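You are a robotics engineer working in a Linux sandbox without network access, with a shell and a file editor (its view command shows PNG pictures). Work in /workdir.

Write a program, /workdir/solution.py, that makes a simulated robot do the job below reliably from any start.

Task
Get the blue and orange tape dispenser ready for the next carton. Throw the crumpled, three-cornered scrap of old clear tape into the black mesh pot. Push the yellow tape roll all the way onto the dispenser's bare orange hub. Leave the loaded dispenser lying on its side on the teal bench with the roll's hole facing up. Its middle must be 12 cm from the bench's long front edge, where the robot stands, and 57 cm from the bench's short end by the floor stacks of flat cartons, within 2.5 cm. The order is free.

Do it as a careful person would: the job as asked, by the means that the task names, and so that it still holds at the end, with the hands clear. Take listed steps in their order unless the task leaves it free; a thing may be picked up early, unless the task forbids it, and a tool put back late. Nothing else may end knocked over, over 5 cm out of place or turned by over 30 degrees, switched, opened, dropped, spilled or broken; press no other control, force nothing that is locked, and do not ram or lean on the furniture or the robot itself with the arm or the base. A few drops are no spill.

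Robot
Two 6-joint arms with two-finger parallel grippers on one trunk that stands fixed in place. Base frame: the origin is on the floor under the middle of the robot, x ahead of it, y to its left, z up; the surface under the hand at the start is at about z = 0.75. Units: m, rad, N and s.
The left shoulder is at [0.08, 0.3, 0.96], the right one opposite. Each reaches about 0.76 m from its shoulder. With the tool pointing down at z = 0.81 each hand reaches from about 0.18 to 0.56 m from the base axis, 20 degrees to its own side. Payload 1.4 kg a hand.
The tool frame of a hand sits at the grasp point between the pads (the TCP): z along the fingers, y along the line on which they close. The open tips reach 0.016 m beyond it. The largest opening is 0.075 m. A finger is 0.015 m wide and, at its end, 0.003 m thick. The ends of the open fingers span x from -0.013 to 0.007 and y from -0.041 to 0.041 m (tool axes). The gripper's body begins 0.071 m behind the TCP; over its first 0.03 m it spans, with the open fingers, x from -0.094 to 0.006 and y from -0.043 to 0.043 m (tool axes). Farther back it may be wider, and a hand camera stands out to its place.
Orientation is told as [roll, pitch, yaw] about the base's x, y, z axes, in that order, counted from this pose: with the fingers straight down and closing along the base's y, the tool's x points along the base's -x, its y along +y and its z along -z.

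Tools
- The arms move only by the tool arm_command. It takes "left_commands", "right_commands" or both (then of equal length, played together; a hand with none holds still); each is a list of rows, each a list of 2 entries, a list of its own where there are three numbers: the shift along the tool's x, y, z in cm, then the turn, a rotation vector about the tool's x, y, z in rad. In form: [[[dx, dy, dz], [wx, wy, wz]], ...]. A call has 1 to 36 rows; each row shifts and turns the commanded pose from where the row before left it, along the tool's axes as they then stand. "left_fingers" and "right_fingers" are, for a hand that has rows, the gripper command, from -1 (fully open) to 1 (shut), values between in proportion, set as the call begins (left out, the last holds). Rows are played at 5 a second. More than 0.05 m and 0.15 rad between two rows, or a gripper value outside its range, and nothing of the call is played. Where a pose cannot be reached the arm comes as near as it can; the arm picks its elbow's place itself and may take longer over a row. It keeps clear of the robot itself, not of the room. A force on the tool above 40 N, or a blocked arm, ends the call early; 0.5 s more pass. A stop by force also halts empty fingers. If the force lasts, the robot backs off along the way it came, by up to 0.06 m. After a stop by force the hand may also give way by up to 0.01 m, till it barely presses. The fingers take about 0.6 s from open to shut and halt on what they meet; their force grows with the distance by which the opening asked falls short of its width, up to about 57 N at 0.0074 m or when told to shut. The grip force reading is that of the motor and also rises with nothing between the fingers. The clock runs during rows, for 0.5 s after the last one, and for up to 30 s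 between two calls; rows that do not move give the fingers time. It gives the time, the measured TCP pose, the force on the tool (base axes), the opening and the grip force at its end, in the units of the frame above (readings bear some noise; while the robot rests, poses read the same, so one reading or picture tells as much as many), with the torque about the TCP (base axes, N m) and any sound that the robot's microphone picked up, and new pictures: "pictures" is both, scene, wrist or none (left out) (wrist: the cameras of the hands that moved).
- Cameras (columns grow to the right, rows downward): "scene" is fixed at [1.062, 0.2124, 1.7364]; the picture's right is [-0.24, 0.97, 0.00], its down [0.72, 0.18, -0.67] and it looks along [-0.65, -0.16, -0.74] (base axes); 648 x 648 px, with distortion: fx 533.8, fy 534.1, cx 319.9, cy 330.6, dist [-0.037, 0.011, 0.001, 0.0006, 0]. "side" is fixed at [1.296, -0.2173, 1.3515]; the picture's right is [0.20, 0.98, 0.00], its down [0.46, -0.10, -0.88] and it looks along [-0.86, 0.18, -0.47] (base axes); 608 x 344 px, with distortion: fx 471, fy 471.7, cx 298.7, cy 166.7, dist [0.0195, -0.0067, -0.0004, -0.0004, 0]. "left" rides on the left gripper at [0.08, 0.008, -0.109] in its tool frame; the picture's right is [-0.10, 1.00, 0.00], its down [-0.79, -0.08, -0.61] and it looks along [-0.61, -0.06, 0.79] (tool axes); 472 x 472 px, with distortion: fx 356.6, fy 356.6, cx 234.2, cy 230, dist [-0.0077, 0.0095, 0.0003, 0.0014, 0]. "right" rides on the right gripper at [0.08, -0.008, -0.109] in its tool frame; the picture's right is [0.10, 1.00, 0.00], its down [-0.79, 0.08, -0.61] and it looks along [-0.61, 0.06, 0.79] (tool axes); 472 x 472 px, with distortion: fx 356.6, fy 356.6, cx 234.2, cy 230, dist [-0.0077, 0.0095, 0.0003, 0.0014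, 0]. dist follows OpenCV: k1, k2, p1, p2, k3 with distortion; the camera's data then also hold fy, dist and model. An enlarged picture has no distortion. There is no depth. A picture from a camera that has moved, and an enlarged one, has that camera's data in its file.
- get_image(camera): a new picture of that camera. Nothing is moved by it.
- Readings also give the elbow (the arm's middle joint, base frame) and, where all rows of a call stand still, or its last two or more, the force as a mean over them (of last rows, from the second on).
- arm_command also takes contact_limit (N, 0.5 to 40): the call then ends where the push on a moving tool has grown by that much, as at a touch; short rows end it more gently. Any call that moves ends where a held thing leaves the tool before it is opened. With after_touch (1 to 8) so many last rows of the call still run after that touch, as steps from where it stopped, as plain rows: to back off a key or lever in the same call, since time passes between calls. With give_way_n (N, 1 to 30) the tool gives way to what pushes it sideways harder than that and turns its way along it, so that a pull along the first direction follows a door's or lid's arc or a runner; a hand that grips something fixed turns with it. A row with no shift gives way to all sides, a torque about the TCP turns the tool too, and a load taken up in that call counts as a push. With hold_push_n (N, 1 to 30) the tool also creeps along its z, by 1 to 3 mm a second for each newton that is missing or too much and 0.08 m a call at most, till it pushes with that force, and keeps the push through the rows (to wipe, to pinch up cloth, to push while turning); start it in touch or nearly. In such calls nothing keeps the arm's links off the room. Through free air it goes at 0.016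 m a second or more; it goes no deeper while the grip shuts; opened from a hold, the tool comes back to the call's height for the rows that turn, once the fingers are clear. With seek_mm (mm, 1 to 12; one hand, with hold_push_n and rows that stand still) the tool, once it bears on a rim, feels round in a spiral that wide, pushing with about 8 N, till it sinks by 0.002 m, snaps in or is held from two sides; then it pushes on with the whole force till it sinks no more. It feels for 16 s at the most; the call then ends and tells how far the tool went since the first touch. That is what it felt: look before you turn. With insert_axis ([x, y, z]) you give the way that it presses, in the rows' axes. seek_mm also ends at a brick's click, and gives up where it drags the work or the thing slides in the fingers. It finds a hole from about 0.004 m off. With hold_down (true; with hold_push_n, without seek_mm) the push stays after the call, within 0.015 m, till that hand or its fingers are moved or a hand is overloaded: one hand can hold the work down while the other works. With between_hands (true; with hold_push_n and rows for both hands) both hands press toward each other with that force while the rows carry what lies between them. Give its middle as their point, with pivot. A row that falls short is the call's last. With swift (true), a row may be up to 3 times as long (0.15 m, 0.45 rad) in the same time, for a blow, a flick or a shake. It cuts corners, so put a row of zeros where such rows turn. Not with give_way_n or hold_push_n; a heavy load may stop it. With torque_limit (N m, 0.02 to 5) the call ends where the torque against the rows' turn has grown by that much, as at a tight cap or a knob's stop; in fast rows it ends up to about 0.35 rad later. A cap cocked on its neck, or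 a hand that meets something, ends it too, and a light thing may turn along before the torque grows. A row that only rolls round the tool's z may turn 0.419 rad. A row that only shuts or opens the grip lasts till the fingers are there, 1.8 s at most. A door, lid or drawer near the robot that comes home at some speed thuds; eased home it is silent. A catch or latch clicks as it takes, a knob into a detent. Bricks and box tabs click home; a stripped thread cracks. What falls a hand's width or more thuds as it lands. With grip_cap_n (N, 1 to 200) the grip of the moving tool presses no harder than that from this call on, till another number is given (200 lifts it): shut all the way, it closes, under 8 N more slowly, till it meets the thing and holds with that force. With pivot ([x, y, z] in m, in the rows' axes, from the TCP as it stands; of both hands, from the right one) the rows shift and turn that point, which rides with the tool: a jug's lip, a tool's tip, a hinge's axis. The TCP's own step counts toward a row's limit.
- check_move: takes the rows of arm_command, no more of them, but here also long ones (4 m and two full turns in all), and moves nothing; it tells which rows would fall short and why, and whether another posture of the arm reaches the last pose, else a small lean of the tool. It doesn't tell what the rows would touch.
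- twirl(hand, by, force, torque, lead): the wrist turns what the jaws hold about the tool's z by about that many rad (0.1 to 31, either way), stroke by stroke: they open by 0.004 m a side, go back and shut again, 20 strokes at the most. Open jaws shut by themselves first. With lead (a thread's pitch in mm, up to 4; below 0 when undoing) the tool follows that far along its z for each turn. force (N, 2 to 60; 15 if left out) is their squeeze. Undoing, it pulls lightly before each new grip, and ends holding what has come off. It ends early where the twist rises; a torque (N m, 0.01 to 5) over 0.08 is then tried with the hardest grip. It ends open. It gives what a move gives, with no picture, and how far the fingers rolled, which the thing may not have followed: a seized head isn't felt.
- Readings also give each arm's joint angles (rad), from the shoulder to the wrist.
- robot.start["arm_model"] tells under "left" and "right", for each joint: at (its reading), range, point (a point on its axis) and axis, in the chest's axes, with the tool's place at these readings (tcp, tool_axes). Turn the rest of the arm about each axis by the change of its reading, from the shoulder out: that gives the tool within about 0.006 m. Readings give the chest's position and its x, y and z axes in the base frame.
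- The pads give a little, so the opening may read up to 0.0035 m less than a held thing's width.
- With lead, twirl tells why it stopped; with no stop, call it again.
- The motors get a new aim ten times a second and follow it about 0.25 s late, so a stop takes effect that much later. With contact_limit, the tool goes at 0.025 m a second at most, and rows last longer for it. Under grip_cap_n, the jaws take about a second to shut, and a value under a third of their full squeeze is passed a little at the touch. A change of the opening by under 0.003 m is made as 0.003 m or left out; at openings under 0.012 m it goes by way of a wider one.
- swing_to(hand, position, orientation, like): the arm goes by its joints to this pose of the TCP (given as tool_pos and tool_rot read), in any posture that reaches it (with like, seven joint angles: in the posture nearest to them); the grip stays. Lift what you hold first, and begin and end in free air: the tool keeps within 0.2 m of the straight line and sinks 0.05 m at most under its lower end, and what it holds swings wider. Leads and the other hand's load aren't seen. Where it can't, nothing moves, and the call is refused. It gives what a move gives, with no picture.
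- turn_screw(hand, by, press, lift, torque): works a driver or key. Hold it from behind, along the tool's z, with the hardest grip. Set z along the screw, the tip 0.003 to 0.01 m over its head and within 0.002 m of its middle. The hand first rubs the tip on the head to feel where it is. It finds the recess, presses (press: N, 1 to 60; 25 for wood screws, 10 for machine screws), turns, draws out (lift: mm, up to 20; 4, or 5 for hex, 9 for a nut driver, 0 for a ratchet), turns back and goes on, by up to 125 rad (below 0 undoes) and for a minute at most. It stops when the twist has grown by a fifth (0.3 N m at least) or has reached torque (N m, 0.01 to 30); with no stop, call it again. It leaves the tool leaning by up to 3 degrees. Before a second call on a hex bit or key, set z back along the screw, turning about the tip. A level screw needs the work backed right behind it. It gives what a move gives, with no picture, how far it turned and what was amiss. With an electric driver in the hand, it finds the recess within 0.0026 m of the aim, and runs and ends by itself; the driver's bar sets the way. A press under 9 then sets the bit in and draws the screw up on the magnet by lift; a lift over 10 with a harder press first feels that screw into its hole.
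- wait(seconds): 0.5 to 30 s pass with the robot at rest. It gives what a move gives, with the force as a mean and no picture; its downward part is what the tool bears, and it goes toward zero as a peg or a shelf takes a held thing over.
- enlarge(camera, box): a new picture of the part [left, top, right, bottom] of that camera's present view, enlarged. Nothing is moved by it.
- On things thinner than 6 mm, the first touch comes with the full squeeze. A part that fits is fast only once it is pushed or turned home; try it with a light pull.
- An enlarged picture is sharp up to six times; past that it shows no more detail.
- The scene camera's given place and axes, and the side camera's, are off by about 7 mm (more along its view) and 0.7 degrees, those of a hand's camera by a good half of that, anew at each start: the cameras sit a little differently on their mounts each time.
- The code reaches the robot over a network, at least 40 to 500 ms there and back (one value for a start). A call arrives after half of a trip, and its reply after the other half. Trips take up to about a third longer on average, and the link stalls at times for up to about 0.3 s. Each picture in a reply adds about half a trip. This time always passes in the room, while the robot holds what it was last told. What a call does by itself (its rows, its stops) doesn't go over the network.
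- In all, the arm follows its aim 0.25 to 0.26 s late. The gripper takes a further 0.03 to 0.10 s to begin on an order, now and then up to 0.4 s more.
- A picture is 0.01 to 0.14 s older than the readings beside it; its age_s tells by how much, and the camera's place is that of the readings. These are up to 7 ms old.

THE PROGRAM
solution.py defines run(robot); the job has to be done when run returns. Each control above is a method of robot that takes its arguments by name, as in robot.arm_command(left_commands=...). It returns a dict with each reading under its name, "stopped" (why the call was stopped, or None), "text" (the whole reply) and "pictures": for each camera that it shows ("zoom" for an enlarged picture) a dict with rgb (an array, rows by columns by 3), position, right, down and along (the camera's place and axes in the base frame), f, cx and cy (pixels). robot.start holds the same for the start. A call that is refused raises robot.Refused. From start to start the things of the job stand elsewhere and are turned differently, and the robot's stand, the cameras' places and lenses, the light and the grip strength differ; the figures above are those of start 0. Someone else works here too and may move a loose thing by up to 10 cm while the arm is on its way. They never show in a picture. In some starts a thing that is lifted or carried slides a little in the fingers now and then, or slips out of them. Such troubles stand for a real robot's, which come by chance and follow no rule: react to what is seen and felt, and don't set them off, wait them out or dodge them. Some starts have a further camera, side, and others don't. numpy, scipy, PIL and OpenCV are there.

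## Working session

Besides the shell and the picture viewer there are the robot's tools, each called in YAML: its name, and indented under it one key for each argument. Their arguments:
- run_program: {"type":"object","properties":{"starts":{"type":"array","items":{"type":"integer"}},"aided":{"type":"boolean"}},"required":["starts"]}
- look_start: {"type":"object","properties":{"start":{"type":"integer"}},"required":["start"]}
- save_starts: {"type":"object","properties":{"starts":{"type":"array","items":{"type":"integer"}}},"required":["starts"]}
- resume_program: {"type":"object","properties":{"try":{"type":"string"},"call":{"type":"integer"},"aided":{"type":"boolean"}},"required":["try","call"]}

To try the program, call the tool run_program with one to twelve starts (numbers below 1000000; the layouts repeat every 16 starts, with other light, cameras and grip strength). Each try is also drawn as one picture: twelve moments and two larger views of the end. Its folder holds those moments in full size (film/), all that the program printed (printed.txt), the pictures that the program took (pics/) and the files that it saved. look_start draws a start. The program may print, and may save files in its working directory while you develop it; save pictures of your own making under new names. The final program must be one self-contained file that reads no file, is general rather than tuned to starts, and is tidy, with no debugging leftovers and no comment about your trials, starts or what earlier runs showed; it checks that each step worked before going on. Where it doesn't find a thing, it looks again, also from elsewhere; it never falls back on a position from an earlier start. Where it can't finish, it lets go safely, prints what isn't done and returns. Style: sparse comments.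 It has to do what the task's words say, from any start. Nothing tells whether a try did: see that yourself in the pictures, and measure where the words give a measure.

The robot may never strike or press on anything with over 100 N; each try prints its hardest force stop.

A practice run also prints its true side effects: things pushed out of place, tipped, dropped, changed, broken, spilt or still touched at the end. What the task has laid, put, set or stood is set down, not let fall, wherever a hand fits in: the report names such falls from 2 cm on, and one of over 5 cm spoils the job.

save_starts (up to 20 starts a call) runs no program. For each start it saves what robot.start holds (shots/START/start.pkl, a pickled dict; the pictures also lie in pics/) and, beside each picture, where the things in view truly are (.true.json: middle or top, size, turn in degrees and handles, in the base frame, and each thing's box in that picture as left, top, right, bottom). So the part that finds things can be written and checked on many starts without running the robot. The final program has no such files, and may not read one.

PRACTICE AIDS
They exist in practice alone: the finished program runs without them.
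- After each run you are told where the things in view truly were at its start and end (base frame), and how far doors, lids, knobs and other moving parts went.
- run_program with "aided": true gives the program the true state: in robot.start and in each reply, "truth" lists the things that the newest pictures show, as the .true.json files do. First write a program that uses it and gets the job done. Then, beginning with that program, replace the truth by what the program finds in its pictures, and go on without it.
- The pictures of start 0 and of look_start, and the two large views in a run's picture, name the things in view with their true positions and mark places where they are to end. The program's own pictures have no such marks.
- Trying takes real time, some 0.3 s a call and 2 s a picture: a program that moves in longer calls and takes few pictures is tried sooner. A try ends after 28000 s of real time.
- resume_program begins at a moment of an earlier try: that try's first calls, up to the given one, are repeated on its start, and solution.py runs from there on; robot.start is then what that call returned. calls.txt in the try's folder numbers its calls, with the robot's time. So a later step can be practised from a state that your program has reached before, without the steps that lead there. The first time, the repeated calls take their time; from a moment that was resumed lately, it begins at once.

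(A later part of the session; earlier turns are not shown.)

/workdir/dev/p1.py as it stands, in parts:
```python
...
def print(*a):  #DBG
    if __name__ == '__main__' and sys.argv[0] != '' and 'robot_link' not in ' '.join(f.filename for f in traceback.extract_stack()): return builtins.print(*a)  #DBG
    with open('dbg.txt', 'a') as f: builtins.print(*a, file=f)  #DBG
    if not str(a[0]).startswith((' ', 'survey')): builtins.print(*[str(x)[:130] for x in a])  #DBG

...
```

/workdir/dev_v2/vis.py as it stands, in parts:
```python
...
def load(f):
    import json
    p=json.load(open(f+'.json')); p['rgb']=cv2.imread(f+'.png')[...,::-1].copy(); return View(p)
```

View /workdir/v/a.png

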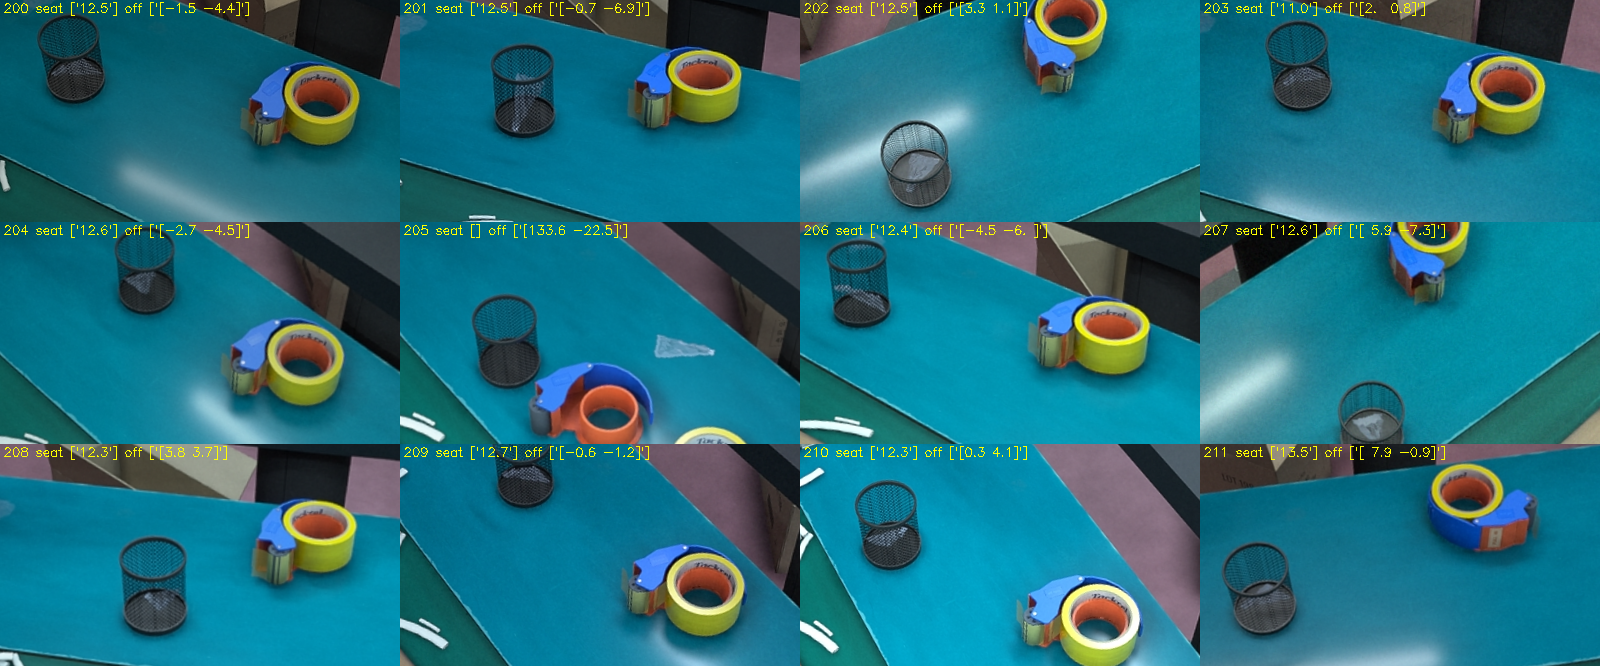

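```bash
cd /workdir && python - <<'E'
import pickle
L=pickle.load(open('runs/018_start205/log.pkl','rb'))
for r in L:
    if r.get('time',0)>56 and 'right_tool_pos' in r and r.get('text'):
        t=r['text']
        print(r['time'],r['stopped'],r['right_tool_pos'],r['right_joint angles'],r['right_elbow']); print('   ',[l for l in t.split('\n') if not l.startswith(('left_','right_','chest','time'))][:4])
print(L[0]['arm_model']['right']['range'])
print(L[-1].keys())
E
awk '/STEP place_disp/{f=1} f' runs/018_start211/dbg.txt | grep -v -E "^     (ring|yaw|pot|in pot)" | sed -n 1,62p | cut -c1-170
```

```text
56.8 None [0.2671, -0.0605, 0.8766] [0.984, 0.232, 0.0, 1.983, 0.878, 1.555, -1.333] [0.105, -0.2331, 1.2169]
    ["right joints allow a turn about the tool's z of: [3.665, -0.698]"]
58.8 None [0.2607, -0.0564, 0.8098] [1.009, 0.365, 0.0, 2.11, 0.618, 1.555, -1.306] [0.1211, -0.2031, 1.207]
    ["right hand out of reach, approached as far as the arm can: row 5 (row 5: the arm would meet the robot's body; short by 0.007 m and 0.0 rad)", "right joints allow a turn about the tool's z of: [3.491, 0.0]"]
60.4 None [0.2582, -0.0613, 0.8083] [1.009, 0.365, 0.0, 2.119, 0.628, 1.557, -1.306] [0.1211, -0.2031, 1.207]
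    ["right hand out of reach, approached as far as the arm can: row 3 (row 3: the arm would meet the robot's body; short by 0.007 m and 0.0 rad)", "right joints allow a turn about the tool's z of: [3.491, 0.0]"]
67.0 None [0.2365, -0.4875, 1.0083] [-0.824, 0.072, 0.0, 1.632, 1.389, 1.567, 0.035] [0.0859, -0.3279, 1.2229]
    ["right joints allow a turn about the tool's z of: [2.094, -2.269]"]
70.0 None [0.2355, -0.4847, 1.0091] [-0.822, 0.059, 0.0, 1.642, 1.389, 1.562, 0.035] [0.0841, -0.3261, 1.224]
    ["right joints allow a turn about the tool's z of: [2.094, -2.094]"]
71.6 None [0.2471, -0.4757, 1.0404] [-0.761, 0.096, 0.0, 1.477, 1.525, 1.56, -0.002] [0.093, -0.331, 1.2231]
    ['right hand out of reach, approached as far as the arm can: row 2 (row 2: joint 4 at its end (1 is at the shoulder); short by 0.011 m and 0.035 rad)', "right joints allow a turn about the tool's z of: [2.094, -2.094]"]
72.7 None [0.2505, -0.4708, 1.0407] [-0.747, 0.094, 0.0, 1.478, 1.529, 1.56, 0.056] [0.0931, -0.3299, 1.2229]
    ['right hand out of reach, approached as far as the arm can: row 1 (row 1: joint 4 at its end (1 is at the shoulder); short by 0.013 m and 0.087 rad)', "right joints allow a turn about the tool's z of: [2.094, -2.269]"]
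[[-2.58309, 3.01942], [-1.53589, 2.05949], [0.0, 0.0], [0.03491, 3.05433], [-1.53589, 1.53589], [0.03491, 3.10669], [-2.05949, 2.05949]]
dict_keys(['stopped', 'text', 'time', 'left_tool_pos', 'left_tool_rot', 'left_ft_force', 'left_wrist_torque', 'left_opening', 'left_gripper_force', 'left_joint angles', 'left_elbow', 'right_tool_pos', 'right_tool_rot', 'right_ft_force', 'right_wrist_torque', 'right_opening', 'right_gripper_force', 'right_joint angles', 'right_elbow', 'right hand out of reach, approached as far as the arm can', "right joints allow a turn about the tool's z of", 'chest position', 'chest axes'])
STEP place_dispenser
  plan the dispenser's place 1.4 ['left', 1.0, 0.0] [-14] [(17, np.float64(0.0))]
   move left 87.5 [0.5304 0.1127 0.8856] miss [-1.1  2.2  3. ] [-0.1  0.  -0.1] f [8.1, -3.4, 1.2] op 0.0304
     sighted off [-1.  -2.1 -0.3]
   move left 89.4 [0.5461 0.1053 0.8257] miss [-1.7  1.1  0.7] [ 0.1  0.2 -0. ] f [-9.9, 3.9, 0.3] op 0.0304
     sighted off [-0.5 -0.8  0.2]
   move left 91.3 [0.5589 0.1013 0.7882] miss [0.  0.6 1.3] [0. 0. 0.] f [-13.2, 5.8, 0.3] op 0.0304
   grip left 93.1 0 -> 0.006 55.9 [0.5606 0.1009 0.7883] 
     held [0.5588 0.0677 0.7961] [0.6 3.2] 0.72 in tool [ -8.  -32.7  -5.8]
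   move left 94.7 [0.563  0.1001 0.8062] miss [ 2.4 -0.8  3.9] [-0.2 -0.2  0.3] f [-3.7, 1.1, -2.7] op 0.006
     held [0.5607 0.0673 0.8143] [0.7 3.6] 0.71 in tool [ -7.5 -32.5  -6. ]
   move left 98.9 [0.4044 0.1122 0.8023] miss [-0.4 -2.   0. ] [-0.7 -0.2  0.2] f [3.8, -3.2, -1.7] op 0.006
     held [0.402  0.0799 0.8115] [4.6 4.6] 0.68 in tool [ -7.7 -32.1  -6.8]
   move left 100.7 [0.4089 0.1116 0.7925] miss [ 4.1 -2.2  6.2] [-0.9 -1.4 -0.3] f [-2.7, 0.0, 5.2] op 0.006
   grip left 102.4 0.03 -> 0.0299 0.1 [0.4073 0.1124 0.7897] 
   move left 104.2 [0.4091 0.1127 0.8209] miss [ 0.2  1.2 -1.6] [0.2 0.3 0.2] f [0.3, -0.2, -2.2] op 0.0299
     left behind [ 0.7  2.9 -8.2]
   move left 108.3 [0.2187 0.4863 0.9564] miss [-1.2 -3.5 -3.6] [-0.2  0.   0. ] f [-1.9, -3.3, -2.9] op 0.0299
survey 108.3 81.0
  scene: roll [0.4975 0.1969 0.8008] hub [0.4975 0.1969 0.7938] 52 loaded True pot [ 0.5175 -0.2541  0.848 ] scrap None binned True off [ 63.6 116.9]
STEP place_dispenser
  plan the dispenser's place 0.76 ['left', 1.0, 0.0] [-67] [(17, np.float64(0.0))]
   move left 114.2 [0.5237 0.2449 0.884 ] miss [1.7 0.3 0.3] [-0.1 -0.   0.1] f [-4.2, 1.4, 0.1] op 0.0439
     sighted off [-2.7 -1.4 -3.9]
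   move left 115.9 [0.5265 0.2283 0.8235] miss [0.4 1.5 1.1] [-0.3 -0.3 -0.1] f [0.6, 0.6, 2.3] op 0.0439
     sighted off [-0.3 -0.1  0.2]
   move left 117.9 [0.5264 0.2162 0.779 ] miss [-4.   0.4 -5.3] [0.2 0.9 0.1] f [-6.3, 1.4, 0.4] op 0.0439
   grip left 119.7 0 -> 0.0127 55.8 [0.531  0.2158 0.7804] 
     held [0.4951 0.1938 0.801 ] [3.5 1. ] 0.33 in tool [-12.3 -41.5 -18.1]
the ring in the hand cannot be made out
   grip left 123.0 0.03 -> 0.0296 0.1 [0.5309 0.2155 0.7804] 
   move left 127.8 [0.2202 0.488  0.9587] miss [ 0.3 -1.8 -1.3] [-0.5  0.2  0.1] f [-2.1, -2.6, -2.5] op 0.0296
survey 127.8 81.0
  scene: roll [0.4978 0.1962 0.8012] hub [0.4066 0.0792 0.7938] 224 loaded False pot [ 0.5175 -0.2541  0.848 ] scrap None binned True off [11.8 36.6]
STEP place_dispenser
  plan the dispenser's place 2.12 ['left', -1.0, 0.0] [-90] [(0, np.float64(0.0))]
   move left 134.2 [0.3747 0.0844 0.886 ] miss [ 2.   0.4 -1.8] [-0.4 -0.1  0.1] f [1.0, -1.2, 2.8] op 0.0296
     sighted off [-1.3 -3.6 -1. ]
   move left 136.0 [0.3715 0.0794 0.8263] miss [ 0.2 -1.  -0.5] [-0.4 -0.1 -0. ] f [0.2, 0.1, 2.0] op 0.0296
     sighted off [-0.3 -0.   0.3]
   move left 138.0 [0.37   0.0796 0.7867] miss [-1.  -0.8 -0.5] [-0.3 -0.1 -0. ] f [0.1, -0.2, 1.9] op 0.0296
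   grip left 139.8 0 -> 0.0078 56.0 [0.3701 0.0801 0.787 ] 
     held [0.4023 0.0708 0.7937] [0.1 0.1] 0.76 in tool [-9.5 32.2 -6.7]
   move left 141.5 [0.3712 0.08   0.8013] miss [ 1.1 -0.1  0.3] [-0.2  0.1  0.1] f [0.3, -0.9, -3.1] op 0.0078
     held [0.4032 0.0709 0.8084] [0.3 0.1] 0.75 in tool [-9.4 32.  -7.1]
   move left 145.3 [0.3619 0.0487 0.8034] miss [0.7 0.5 2.5] [-0.5 -0.4  0.1] f [-0.1, 0.4, -0.1] op 0.007
     held [0.394  0.0408 0.81  ] [-1.2 -3.7] 0.75 in tool [-8.2 32.1 -6.3]
   move left 147.1 [0.3637 0.0448 0.7903] miss [ 2.5 -2.1  4.1] [-0.5 -0.4 -0. ] f [-2.7, 3.2, 3.4] op 0.007
   grip left 148.9 0.03 -> 0.0299 0.0 [0.3654 0.0425 0.7903] 
   move left 150.7 [0.365  0.0469 0.8188] miss [ 1.4  2.1 -1.5] [0.1 0.1 0.3] f [3.5, -2.8, -2.9] op 0.0299
     left behind [ 1.7  3.7 -1.8]
   move left 156.3 [0.2147 0.4925 0.9587] miss [-5.2  2.7 -1.3] [-0.1  0.4  0. ] f [-2.5, -3.5, -2.0] op 0.0299
survey 156.3 81.0
  scene: roll [0.498  0.1961 0.8015] hub [0.3979 0.0428 0.7938] 222 loaded False pot [ 0.5175 -0.2541  0.848 ] scrap None binned True off [ 3.7 -0.6]
STEP load_roll
  plan the roll 0.41 ['left', -1.0] [-92, -92] [(0, np.float64(0.0)), (0, np.float64(0.0))]
   move left 163.0 [0.3531 0.0472 0.8624] miss [-1.5 -1.9 -0.4] [-0.6  0.4  0. ] f [0.0, 0.2, 2.4] op 0.04
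     sighted off [-1.4 -3.6 -0.4]
   move left 166.1 [0.456  0.2057 0.8995] miss [ 1.3  3.3 -1. ] [-0.2 -0.2  0.2] f [-6.9, 1.9, 0.3] op 0.04
     sighted off [-3.6  0.3 -5.3]
   move left 167.9 [0.4526 0.2043 0.8355] miss [1.4 1.6 0.3] [-0.2 -0.4 -0.1] f [0.4, 0.1, 2.2] op 0.04
     sighted off [ 0.  -2.3  0.9]
```

View /workdir/runs/018_start205/film.png

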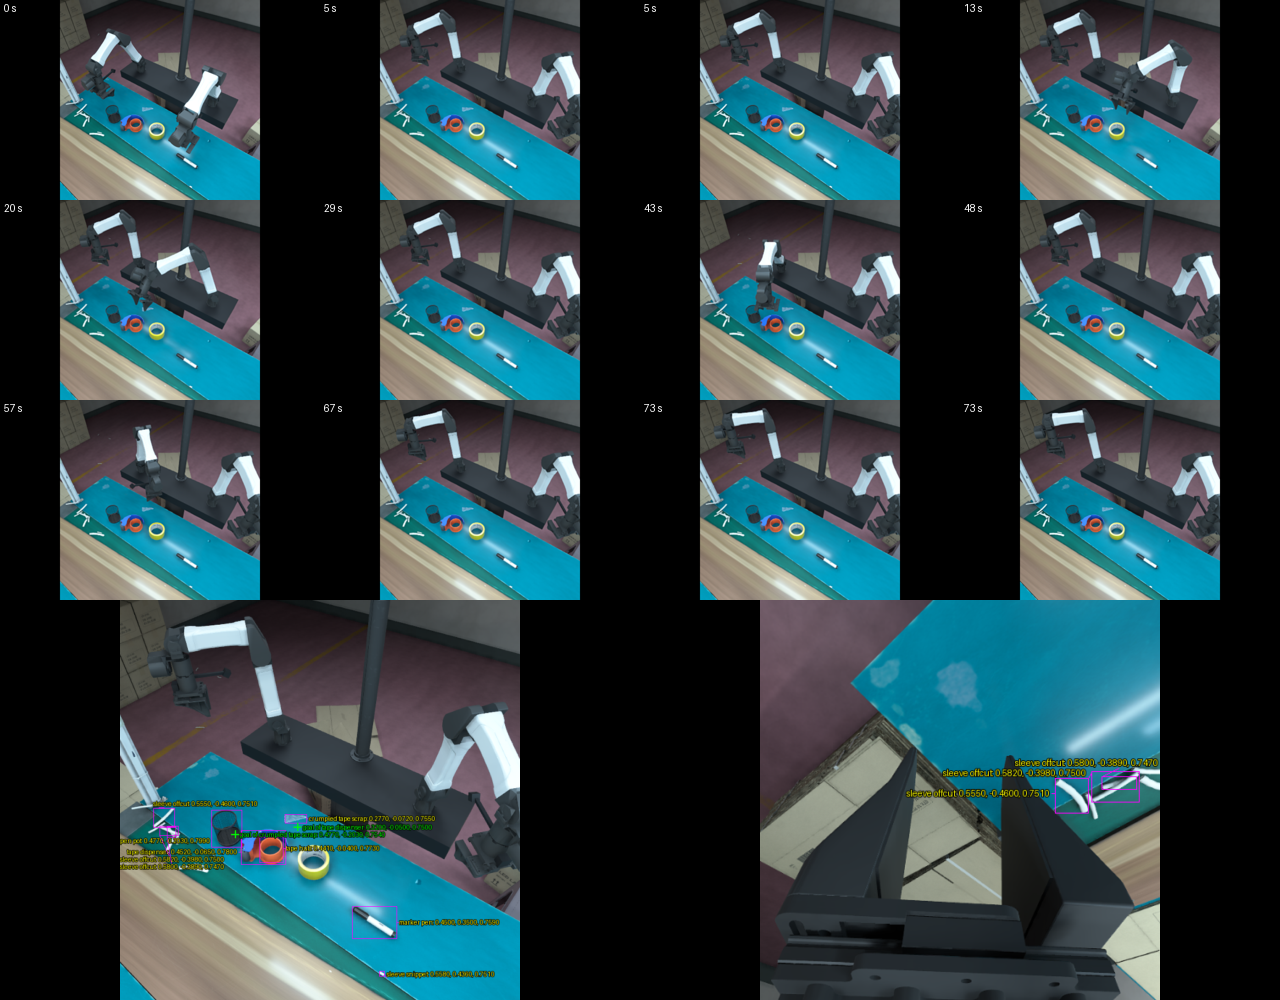

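```bash
cd /workdir && cat build.sh && wc -l dev/p*.py && cat dev/p1.py
```

```text
#!/bin/bash
cd /workdir
if [ "$1" = final ]; then cat dev/p1.py dev/p2.py dev/p3.py | grep -v '#DBG$' > solution.py; else cat dev/p1.py dev/p2.py dev/p3.py > solution.py; [ -n "$1" ] && echo "$1" >> solution.py; fi
python -m py_compile solution.py && wc solution.py
  483 dev/p1.py
  207 dev/p2.py
  621 dev/p3.py
 1311 total
"""Bins the tape scrap, sets the dispenser on its place and pushes the new roll onto the hub."""
from collections import Counter, namedtuple
from functools import cache
from itertools import product

import cv2
import numpy as np
from scipy import ndimage as ndi, optimize
from scipy.spatial.transform import Rotation
import pickle, traceback  #DBG
np.set_printoptions(precision=4, suppress=True, linewidth=170)  #DBG
LOG = []  #DBG
import builtins, sys  #DBG
def print(*a):  #DBG
    if __name__ == '__main__' and sys.argv[0] != '' and 'robot_link' not in ' '.join(f.filename for f in traceback.extract_stack()): return builtins.print(*a)  #DBG
    with open('dbg.txt', 'a') as f: builtins.print(*a, file=f)  #DBG
    if not str(a[0]).startswith((' ', 'survey')): builtins.print(*[str(x)[:130] for x in a])  #DBG

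UP = np.array([0.0, 0.0, 1.0])
FLAT = np.array([1.0, 1.0, 0.0])
DOWNWARD = np.diag([-1.0, 1.0, -1.0])
STILL = [[0, 0, 0], [0, 0, 0]]
CAMERA = np.array([0.08, 0.0, -0.109])
BENCH, BENCH_DEPTH, TRAVEL, TIP = 0.75, 0.355, 0.915, 0.016

FROM_FRONT, FROM_END = 0.12, 0.57
END_MARGIN = 0.008    # the bench's end is taken to lie this far beyond the last teal

# Circles of a round thing: radius, height over its top, channel, +1 if brighter inside, which arc shows.
ROLL = ((0.0495, 0, 'light', 1, 'all'), (0.0409, 0, 'yellow', -1, 'all'),
        (0.0495, -0.048, 'yellow', 1, 'near'), (0.038, -0.048, 'red', -1, 'far'))
HUB = ((0.036, 0, 'red', 1, 'all'), (0.0324, 0, 'red', -1, 'all'),
       (0.031, -0.0428, 'red', -1, 'far'), (0.0426, -0.0433, 'red', 1, 'near'))
HUB_IN_BORE = ((0.036, 0, 'orange', 1, 'all'), (0.0324, 0, 'red', -1, 'all'), (0.031, -0.0428, 'orange', -1, 'far'))
ROLL_HEIGHT, HUB_HEIGHT, SEATED, HOVER = 0.048, 0.0438, 0.011, 0.026
ROLL_TOP, HUB_TOP, POT_TOP = BENCH + ROLL_HEIGHT, BENCH + HUB_HEIGHT, BENCH + 0.098

# The scrap's outline, its point along x.
SCRAP = 0.001 * np.array([(-40, 19), (-12, 13), (12, 7), (40, 3), (40, -5), (13, -10), (-20, -18), (-39, -20)])
SCRAP_OPENING = 0.042

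# The dispenser in its own axes, from the top of the hub: blue tops, bare places beside them, footprint discs.
PLATE = 0.001 * np.array([(x, y, 15) for x, y in (
    (-46, 38), (-53, 28), (-60, 32), (-57, 17), (-69, 23), (-59, 4), (-68, 9), (-77, 14),
    (-59, -9), (-70, -4), (-84, 4), (-58, -24), (-70, -17), (-91, -6), (-62, -35), (-73, -31))])
BRAKE = 0.001 * np.array([(x, y, 8) for x, y in ((51, 19), (42, 34), (32, 44), (20, 49), (4, 52), (-13, 54), (-30, 50))])
BESIDE = 0.001 * np.array([(x, y, 15) for x, y in (
    (56, -1), (54, -17), (45, -35), (28, -49), (7, -56), (-17, -53), (-44, -45),
    (-60, -54), (-84, -51), (-99, -27), (-111, -9), (-95, 17), (-74, 39))])
FOOTPRINT = 0.001 * np.array([(0, 2, 55), (-68, -10, 34), (-52, 22, 27)])
MIDDLE = np.array([-0.027, 0.002, 0.0])
BARE_SIDE = np.radians(-58)

# A fingertip's outline as the hand's camera sees it, in the tool's axes, from its inner face.
FINGER = 0.001 * np.array([(6.5, 7.5, -11), (6.5, 1.5, 15), (6.5, 0, 15), (-5.5, 0, 15), (-25.5, 0, -11)])

# A pinch on a ring's wall: its mean radius, the opening before, how deep the tips go, the weight borne.
Pinch = namedtuple('Pinch', 'model radius opening depth weight')
ON_HUB = Pinch(HUB, 0.034, 0.03, 0.022, 2.2)
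ON_ROLL = Pinch(ROLL, 0.0435, 0.04, 0.017, 1.3)
ON_BOTH = Pinch(ROLL, 0.041, 0.044, 0.028, 3.5)


class Retry(Exception):
    """A step went wrong, so the bench has to be looked over again."""


class NoWay(Retry):
    """A step cannot be begun as things lie."""


# Geometry

def norm(v):
    return float(np.linalg.norm(v))


def unit(v):
    return np.asarray(v, float) / np.linalg.norm(v)


def turn(w):
    return cv2.Rodrigues(np.asarray(w, float))[0]


def rotvec(R):
    return Rotation.from_matrix(R).as_rotvec()


def swing(a, b):
    """Least rotation that takes direction a to direction b."""
    w = np.cross(a, b)
    return turn(w * np.arctan2(norm(w), a @ b) / max(norm(w), 1e-12))


def slant(a, b=UP):
    return float(np.degrees(np.arccos(np.clip(a @ b, -1, 1))))


def heading(a):
    return np.array([np.cos(a), np.sin(a), 0.0])


def bearing(v):
    return float(np.arctan2(v[1], v[0]))


def wrap(a):
    return (a + np.pi) % (2 * np.pi) - np.pi


def at_height(p, z):
    return np.array([p[0], p[1], z])


def tool_axes(yaw, lean=0.0):
    """Fingers down, leaning by `lean` toward the heading `yaw`, with the camera behind them."""
    return turn(yaw * UP) @ turn([0, -lean, 0]) @ DOWNWARD


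def circle(c, n, r, h, a):
    u = unit(np.cross(np.cross(n, [0.8, 0.6, 0]), n))
    return c + h * n + r * (np.cos(a)[:, None] * u + np.sin(a)[:, None] * np.cross(n, u))


def hand_points(opening):
    """Points on the fingers, the gripper's body and the camera, in the tool's axes."""
    fingers = [(0.006 - s * (0.012 + 0.088 * d), side * (opening / 2 + 0.003 + 0.025 * d), TIP - 0.078 * d)
               for d, s, side in product(np.linspace(0, 1, 7), np.linspace(0, 1, 5), (-1, 1))]
    body = product(np.linspace(-0.094, 0.006, 5), np.linspace(-0.045, 0.045, 5), [-0.071])
    camera = product((0.03, 0.065, 0.105), (-0.03, 0, 0.03), (-0.085, -0.135))
    return np.array([*fingers, *body, *camera])


def clearance(points, posts):
    """Least distance of points from upright cylinders (x, y, radius, top)."""
    posts, points = np.reshape(posts, (-1, 1, 4)), np.reshape(points, (-1, 3))
    aside = np.linalg.norm(points[:, :2] - posts[..., :2], axis=-1) - posts[..., 2]
    return float(np.maximum(aside, points[:, 2] - posts[..., 3]).min(initial=1.0))


def dispenser_posts(hub, yaw):
    return [(*(hub + turn(yaw * UP) @ [x, y, 0])[:2], r, HUB_TOP + 0.015) for x, y, r in FOOTPRINT]


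def gap(posts, others):
    """Least level distance between two sets of cylinders."""
    return min(clearance([x, y, -1], others) - r for x, y, r, _ in posts)


# Seeing

class View:
    """A picture with its camera."""

    def __init__(self, pic):
        self.rgb = np.asarray(pic['rgb'])
        self.size = np.array(self.rgb.shape[1::-1])
        self.pos = np.array(pic['position'], float)
        self.R = Rotation.from_matrix(np.array([pic['right'], pic['down'], pic['along']]).T).as_matrix()
        self.f = np.array([pic['f'], pic.get('fy', pic['f'])], float)
        self.c = np.array([pic['cx'], pic['cy']], float)
        self.dist = np.array(pic.get('dist', np.zeros(5)), float)
        self.channels = {}

    def correct(self, R, about, shift=0.0):
        self.pos = about + R @ (self.pos - about) + shift
        self.R = R @ self.R
        return self

    def pixel(self, P):
        q = (np.asarray(P) - self.pos) @ self.R
        depth = np.maximum(q[..., 2], 1e-3)
        x, y = q[..., 0] / depth, q[..., 1] / depth
        k1, k2, p1, p2, k3 = self.dist
        r2 = np.minimum(x * x + y * y, 1.5)
        g = 1 + r2 * (k1 + r2 * (k2 + r2 * k3))
        return np.stack([x * g + 2 * p1 * x * y + p2 * (r2 + 2 * x * x),
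                         y * g + p1 * (r2 + 2 * y * y) + 2 * p2 * x * y], -1) * self.f + self.c

    def inside(self, uv, margin=3):
        return ((uv >= margin) & (uv <= self.size - 1 - margin)).all(-1)

    def grain(self, P):
        """Metres per pixel at P."""
        return norm(P - self.pos) / self.f[0]

    def steepness(self, P):
        return unit(self.pos - P)[2]

    def onto(self, P, z):
        """Where the line of sight through P meets the height z."""
        return self.pos + (P - self.pos) * (z - self.pos[2]) / (P[2] - self.pos[2])

    def channel(self, name):
        if name not in self.channels:
            mix = {'red': (1, 0, 0), 'yellow': (0.5, 0.5, -1), 'light': (0.5, 0.5, 0), 'orange': (1, -1, 0)}[name]
            self.channels[name] = np.float32(self.rgb) @ np.float32(mix)
        return self.channels[name]

    def sample(self, P, res):
        """The colours at a grid of points `res` apart, and where they are valid."""
        uv = np.float32(self.pixel(P))
        fine = res / self.grain(P.mean((0, 1)))
        rgb = cv2.GaussianBlur(self.rgb, (0, 0), 0.4 * fine) if fine > 1.5 else self.rgb
        im = cv2.remap(rgb, uv[..., 0], uv[..., 1], cv2.INTER_LINEAR, borderMode=cv2.BORDER_REPLICATE)
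        return np.float32(im), self.inside(uv, 1)

    def plan(self, around, half, res, z):
        """The picture laid onto a level plane (rows along x, columns along y), where it is valid, and its points."""
        x, y = (around[i] + np.arange(-h, h, res) for i, h in enumerate(np.broadcast_to(half, 2)))
        P = np.stack(np.broadcast_arrays(x[:, None], y, z), -1)
        return *self.sample(P, res), P


def tealness(im):
    cold = im[..., 1:].min(-1)
    return (cold - im[..., 0]) / (cold + 15)


def respond(im, res, *rings):
    """Weighted sum of the picture's means over rings (inner radius, outer radius, weight) about each pixel."""
    m = int(max(outer for _, outer, _ in rings) / res) + 1
    d, kernel = np.hypot(*np.mgrid[-m:m + 1, -m:m + 1]), 0
    for inner, outer, weight in rings:
        ring = np.clip(d - inner / res + 0.5, 0, 1) * np.clip(outer / res - d + 0.5, 0, 1)
        kernel += weight * ring / ring.sum()
    return cv2.filter2D(np.float32(im), -1, np.float32(kernel), borderType=cv2.BORDER_CONSTANT)


def peak(score, P):
    i = np.unravel_index(score.argmax(), score.shape)
    return float(score[i]), P[i]


def camera_shift(view, p, R, opening):
    """By how much a hand's camera sits off its given place, from the outline of the fingertips."""
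    light = ndi.gaussian_filter(np.log(view.rgb[..., 1] + 15.0), 1)
    corners = np.array([p + (FINGER + [0, opening / 2, 0]) * [1, side, 1] @ R.T for side in (-1, 1)])
    points = np.linspace(corners[:, :-1], corners[:, 1:], 9)
    out = np.diff(view.pixel(corners), axis=1)[..., ::-1] * [1, -1]
    out *= -np.sign(out[:, 1:2, 1:]) / np.linalg.norm(out, axis=-1, keepdims=True)
    shift = np.zeros(3)
    for step, n, width in ((0.0013, 10, 3), (0.0003, 5, 1.5)):
        shifts = shift + step * np.array(list(product(range(-n, n + 1), repeat=3)))
        uv = view.pixel(points - shifts[:, None, None, None])
        outer, inner = (ndi.map_coordinates(light, [q[..., 1], q[..., 0]], order=1) for q in (uv + width * out, uv - width * out))
        score, shift = peak(np.clip(outer - inner, -0.1, 0.5).mean((1, 2, 3)), shifts)
    return shift * (score > 0.25)


def ring_edges(view, model, c, n, reach, hidden):
    """Edge points within `reach` pixels of the model's circles."""
    a = np.linspace(0, 2 * np.pi, 120, endpoint=False)
    s = np.arange(-reach - 1.5, reach + 1.51, 0.5)
    found = []
    for r, h, channel, sign, arc in model:
        P = circle(c, n, r, h, a)
        out, ray, uv = (P - c - h * n) / r, view.pos - P, view.pixel(P)
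        ok = view.inside(uv)
        if arc == 'near':
            ok &= (ray * out).sum(1) > 0.05 * np.linalg.norm(ray, axis=1)
        if arc == 'far':
            ok &= np.linalg.norm(P - ray * (h / (ray @ n))[:, None] - c, axis=1) < r - 0.002
        if hidden:
            ok &= ~hidden(view, P)
        if not ok.any():
            continue
        along = view.pixel(circle(c, n, r, h, a + 0.01)) - uv
        along /= np.linalg.norm(along, axis=1)[:, None] + 1e-9
        across = along[:, ::-1] * [1, -1]
        across *= np.sign((across * (view.pixel(P + 0.001 * out) - uv)).sum(1))[:, None]
        uv, along, across = uv[ok], along[ok], across[ok]
        q = uv[:, None, None] + s[:, None, None] * across[:, None, None] + np.arange(-1, 2)[:, None] * along[:, None, None]
        profile = ndi.map_coordinates(view.channel(channel), [q[..., 1], q[..., 0]], order=1, mode='nearest').mean(2)
        g = -2 * sign * ndi.gaussian_filter1d(profile, 1.5, axis=1, order=1, mode='nearest')
        crest = (g[:, 1:-1] >= g[:, :-2]) & (g[:, 1:-1] >= g[:, 2:])
        merit = crest * np.sqrt(np.maximum(g[:, 1:-1], 0)) * np.exp(-0.5 * (s[1:-1] / reach) ** 2)
        i, j = merit.argmax(1) + 1, np.arange(len(uv))
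        g0, g1, g2 = g[j, i - 1], g[j, i], g[j, i + 1]
        off = s[i] + 0.5 * np.clip(0.5 * (g0 - g2) / np.minimum(g0 - 2 * g1 + g2, -1e-6), -1, 1)
        weight = np.clip((g1 - 2) / 8, 0, 1) * (merit.max(1) > 0)
        found.append((r, h, a[ok], uv + off[:, None] * across, across, weight))
    return found


class Ring:
    """Middle of the top (c) and axis (n) of a round thing, fitted to the edges in a view.

    The first `free` of x, y, z and the two tilts are fitted; `seen` is the share of the top's rims that was found.
    """

    def __init__(self, view, model, c, n=UP, slack=0.005, free=5, hidden=None):
        self.c, self.n, self.seen = np.array(c, float), unit(n), 0.0
        first = float(np.clip(slack / view.grain(self.c), 2, 24))
        for step, reach in enumerate(np.r_[first, np.geomspace(first, 2, 5), 2]):
            edges = ring_edges(view, model, self.c, self.n, reach, hidden)
            if not edges:
                return
            weight = np.concatenate([e[-1] for e in edges])
            x = optimize.least_squares(
                lambda x: np.r_[weight * self.misses(view, edges, *self.moved(x)), 20 * x[:3], x[3:]],
                np.zeros(free if step else min(free, 3)), loss='cauchy', f_scale=reach / 5, x_scale='jac', max_nfev=12).x
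            self.c, self.n = self.moved(x)
        good = (np.abs(self.misses(view, edges, self.c, self.n)) < 0.8) & (weight > 0.25)
        on_top = np.concatenate([np.full(len(e[2]), e[1] == 0) for e in edges])
        self.seen = (good & on_top).sum() / 240
        self.edges = edges  #DBG

    def moved(self, x):
        x = np.r_[x, np.zeros(5 - len(x))]
        return self.c + x[:3], unit(self.n + x[3:] @ circle(0, self.n, 1, 0, np.array([0, np.pi / 2])))

    @staticmethod
    def misses(view, edges, c, n):
        return np.concatenate([((view.pixel(circle(c, n, r, h, a)) - uv) * across).sum(1) for r, h, a, uv, across, _ in edges])

    @property
    def bottom(self):
        return self.c - ROLL_HEIGHT * self.n

    def hides(self, view, P):
        """Which points this ring, as the roll, hides from the camera."""
        ray = view.pos - P
        t = (np.linspace(-ROLL_HEIGHT, 0, 9)[:, None] - (P - self.c) @ self.n) / (ray @ self.n)
        r = np.linalg.norm(np.cross(P + np.maximum(t, 0)[..., None] * ray - self.c, self.n), axis=-1)
        return (r.max(0) > 0.0375) & (r.min(0) < 0.051)


def ring_place(view, model, around, half, scales):
    """Contrast and place of the likeliest level yellow or orange rim at about the height of `around`."""
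    res = 0.001
    im, valid, P = view.plan(around, half, res, around[2])
    r, g, b = np.moveaxis(im, -1, 0)
    if model is ROLL:
        tint = np.clip(np.minimum(r, g) - b, 0, None) * (g > 0.7 * r)
    else:
        tint = r * np.clip((r - np.maximum(g, b)) / (r + 20) / 0.3, 0, 1)
    places = []
    for scale in scales:
        outer, inner = model[0][0] * scale, model[1][0] * scale
        rings = (inner, outer, 1), (outer + res, outer + 4 * res, -0.4), (inner - 4 * res, inner - res, -0.4)
        contrast, c = peak(respond(tint * valid, res, *rings), P)
        places.append((contrast, view.pos + (c - view.pos) / scale))
    return max(places, key=lambda place: place[0])


def find_ring(view, model, around, half, scales=(0.92, 0.96, 1, 1.04, 1.08)):
    contrast, c = ring_place(view, model, around, half, scales)
    ring = Ring(view, model, c) if contrast > 25 else None
    if ring: print('     ring', 'roll' if model is ROLL else 'hub', round(contrast), ring.c, np.degrees(ring.n[:2]).round(2), round(ring.seen, 2))  #DBG
    return ring if ring and ring.seen > 0.45 else None


def find_pot(view, around, half):
    """Score and middle of the pot's mouth: a colourless floor amid the teal, and a dark rim over it."""
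    res = 0.002
    im, valid, _ = view.plan(around, half, res, BENCH + 0.005)
    grey = np.clip((0.45 - np.ptp(im, axis=-1) / (im.max(-1) + 25)) / 0.2, 0, 1) * valid
    teal = np.clip((tealness(im) - 0.15) / 0.2, 0, 1) * valid
    floor = respond(grey, res, (0, 0.036, 1)) * respond(teal, res, (0.044, 0.054, 1))
    im, valid, P = view.plan(around, half, res, POT_TOP - 0.003)
    blue = np.log(im[..., 2] + 20)
    dark = np.clip((ndi.grey_closing(blue, (9, 9)) - blue) / 0.35, 0, 1) * valid
    rim = respond(dark, res, (0.0365, 0.0405, 1), (0.026, 0.032, -0.5), (0.045, 0.051, -0.5))
    score, c = peak(ndi.maximum_filter(floor, 5) * (0.2 + np.clip(rim, 0, None)), P)
    return score, at_height(c, POT_TOP)


def pot_paleness(view, pot):
    """How pale the lower part of the pot looks, on a grid of 2 mm that faces the camera."""
    res, middle = 0.002, at_height(pot, (POT_TOP + BENCH) / 2)
    axes = circle(0, unit(view.pos - middle), 1, 0, np.array([0, np.pi / 2]))
    im, valid = view.sample(middle + res * np.stack(np.mgrid[-40:41, -40:41], -1) @ axes, res)
    a = np.linspace(0, 2 * np.pi, 24)
    outline = np.vstack([circle(middle, UP, 0.034, h, a) for h in (-0.046, -0.02)])
    inside = np.zeros(valid.shape, np.uint8)
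    cv2.fillConvexPoly(inside, cv2.convexHull(np.int32(((outline - middle) @ axes.T)[:, ::-1] / res + 40.5)), 1)
    return ndi.gaussian_filter(im.min(-1), 1) / np.median(im[..., 1]) * inside * valid


def filled(pale, empty):
    """Whether the pot looks paler inside than it did when empty."""
    gain = pale - ndi.grey_dilation(empty, (5, 5))
    print('     in pot', (gain > 0.08).sum())  #DBG
    return (gain > 0.08).sum() > 35


def find_scrap(view, around, half, res, allowed):
    """Score, middle and heading of the point of the likeliest pale three-cornered outline on the teal."""
    im, valid, P = view.plan(around, half, res, BENCH + 0.005)
    r, g, b = np.moveaxis(im, -1, 0)
    teal = (tealness(im) > 0.3) & valid
    if teal.mean() < 0.02:
        return 0.0, None, 0.0
    pale = r * np.clip((b - r) / 10 + 0.5, 0, 1) * np.clip((0.4 - (b - g) / (b + 20)) / 0.1, 0, 1) / np.median(g[teal])
    gain = max(0.002, 0.7 * view.grain(at_height(around, BENCH))) / res / 0.06
    dx, dy = (gain * ndi.gaussian_filter(pale, 0.0017 / res, order=order) for order in ((1, 0), (0, 1)))
    pad, rises = int(0.06 / res), []
    for a in np.arange(16) * np.pi / 8:
        rise = np.cos(a) * dx + np.sin(a) * dy - 0.5 * np.abs(np.sin(a) * dx - np.cos(a) * dy)
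        loose = ndi.maximum_filter(np.clip(rise, 0, 1), 2 * round(0.002 / res) + 1)
        rises.append(np.pad(np.float32(valid * (0.85 * loose + 0.15 * np.clip(rise / 2, 0, 1))), pad))
    fill = np.pad(np.float32((pale > 0.3) & (tealness(im) < 0.5) & valid), pad)
    ground = np.pad(np.float32(teal), pad)
    sides = [(p, q - p, int(norm(q - p) / 0.006) + 1) for p, q in zip(SCRAP, np.roll(SCRAP, -1, 0))]
    points = np.array([p + side * (k + 0.5) / n for p, side, n in sides for k in range(n)])
    inward = np.array([bearing(side) - np.pi / 2 for _, side, n in sides for _ in range(n)])
    inner = (0.55 * points - [0.004, 0])[::3]
    outer = (points - 0.009 * np.c_[np.cos(inward), np.sin(inward)])[::3]

    def mean(layers, offsets, a):
        offsets = np.round(offsets @ turn(a * UP)[:2, :2].T / res).astype(int) + pad
        return sum(layer[i:i + r.shape[0], j:j + r.shape[1]] for layer, (i, j) in zip(layers, offsets)) / len(offsets)

    places, where = [], allowed(P)
    for a in np.radians(np.arange(0, 360, 6)):
        edge = mean([rises[k] for k in np.round((inward + a) / (np.pi / 8)).astype(int) % 16], points, a)
        colour = (0.4 + 0.6 * mean([fill] * len(inner), inner, a)) * (0.4 + 0.6 * mean([ground] * len(outer), outer, a))
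        places.append((*peak(edge * colour * where, P), a))
    return max(places, key=lambda place: place[0])


def dispenser_yaw(view, hub):
    """Score and turn of the dispenser about its hub, from its blue plate and brake."""
    r, g, b = np.moveaxis(np.float32(view.rgb), -1, 0)
    blue = np.clip(((b - g) / (b + 20) - 0.22) / 0.12, 0, 1) * (r > 0.25 * g)
    yaws = np.radians(np.arange(0, 360, 2.0))

    def share(points):
        uv = view.pixel(hub + np.array([points @ turn(a * UP).T for a in yaws]))
        return ndi.map_coordinates(blue, [uv[..., 1], uv[..., 0]], order=1).mean(1)

    return peak(ndi.gaussian_filter1d(0.6 * share(PLATE) + 0.4 * share(BRAKE) - 0.5 * share(BESIDE), 1.5, mode='wrap'), yaws)


def border(teal, beyond, P, res, length):
    """Points of the outermost straight edge at which the teal begins, down the rows; None if it is too short."""
    first, columns = teal.argmax(0), np.nonzero(teal.any(0))[0]
    at = columns[(first[columns] > 6) & beyond[first[columns] - 6, columns]]
    best, on = length / res, None
    for slope in np.arange(-0.08, 0.081, 0.005) if len(at) else ():
        offsets = first[at] - slope * at
        tried = np.arange(offsets.min(), offsets.max() + 1)[:, None]
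        near = np.abs(offsets - tried) < 0.003 / res
        merit = near.sum(1) - 3 * (first[columns] - slope * columns < tried - 0.007 / res).sum(1)
        if merit.max() > best:
            best, on = merit.max(), at[near[merit.argmax()]]
    return None if on is None else (P[first[on], on] + P[first[on] - 1, on]) / 2


def bench_edges(view):
    """Points on the bench's front edge and on its right-hand end."""
    res = 0.002
    im, valid, P = view.plan((0.3, -0.2), (0.25, 0.65), res, BENCH)
    depth = (im[..., 1:].min(-1) - im[..., 0]) * valid
    teal = ndi.binary_opening(depth > 0.4 * np.median(np.append(depth[depth > 35], 80)), np.ones((3, 3)))
    labels, _ = ndi.label(teal)
    teal &= (np.bincount(labels.ravel()) > 0.001 / res ** 2)[labels]
    steel = (im[..., 2] > im[..., 1]) & (im[..., 1] > 1.03 * im[..., 0])
    return border(teal, valid, P, res, 0.1), border(teal.T, (valid & ~steel).T, P.transpose(1, 0, 2), res, 0.06)


class Eye:
    """A fixed camera."""

    def __init__(self, robot, name):
        self.robot, self.name = robot, name
        self.tilt, self.shift = np.eye(3), np.zeros(3)
        self.whole = View(robot.get_image(camera=name)['pictures'][name])

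    def zoom(self, around, half):
        uv = self.whole.pixel(around + np.array(list(product((-1, 1), repeat=3))) * half)
        low = np.clip(uv.min(0), 0, self.whole.size - 20)
        high = np.clip(uv.max(0), low + 20, self.whole.size)
        reply = self.robot.enlarge(camera=self.name, box=[int(v) for v in (*low, *high)])
        LOG.append(reply)  #DBG
        view = View(reply['pictures']['zoom'])
        return view.correct(self.tilt, view.pos, self.shift)

    def adjust(self, tilt, shift):
        self.tilt, self.shift = tilt, shift
        self.whole.correct(tilt, self.whole.pos, shift)
```

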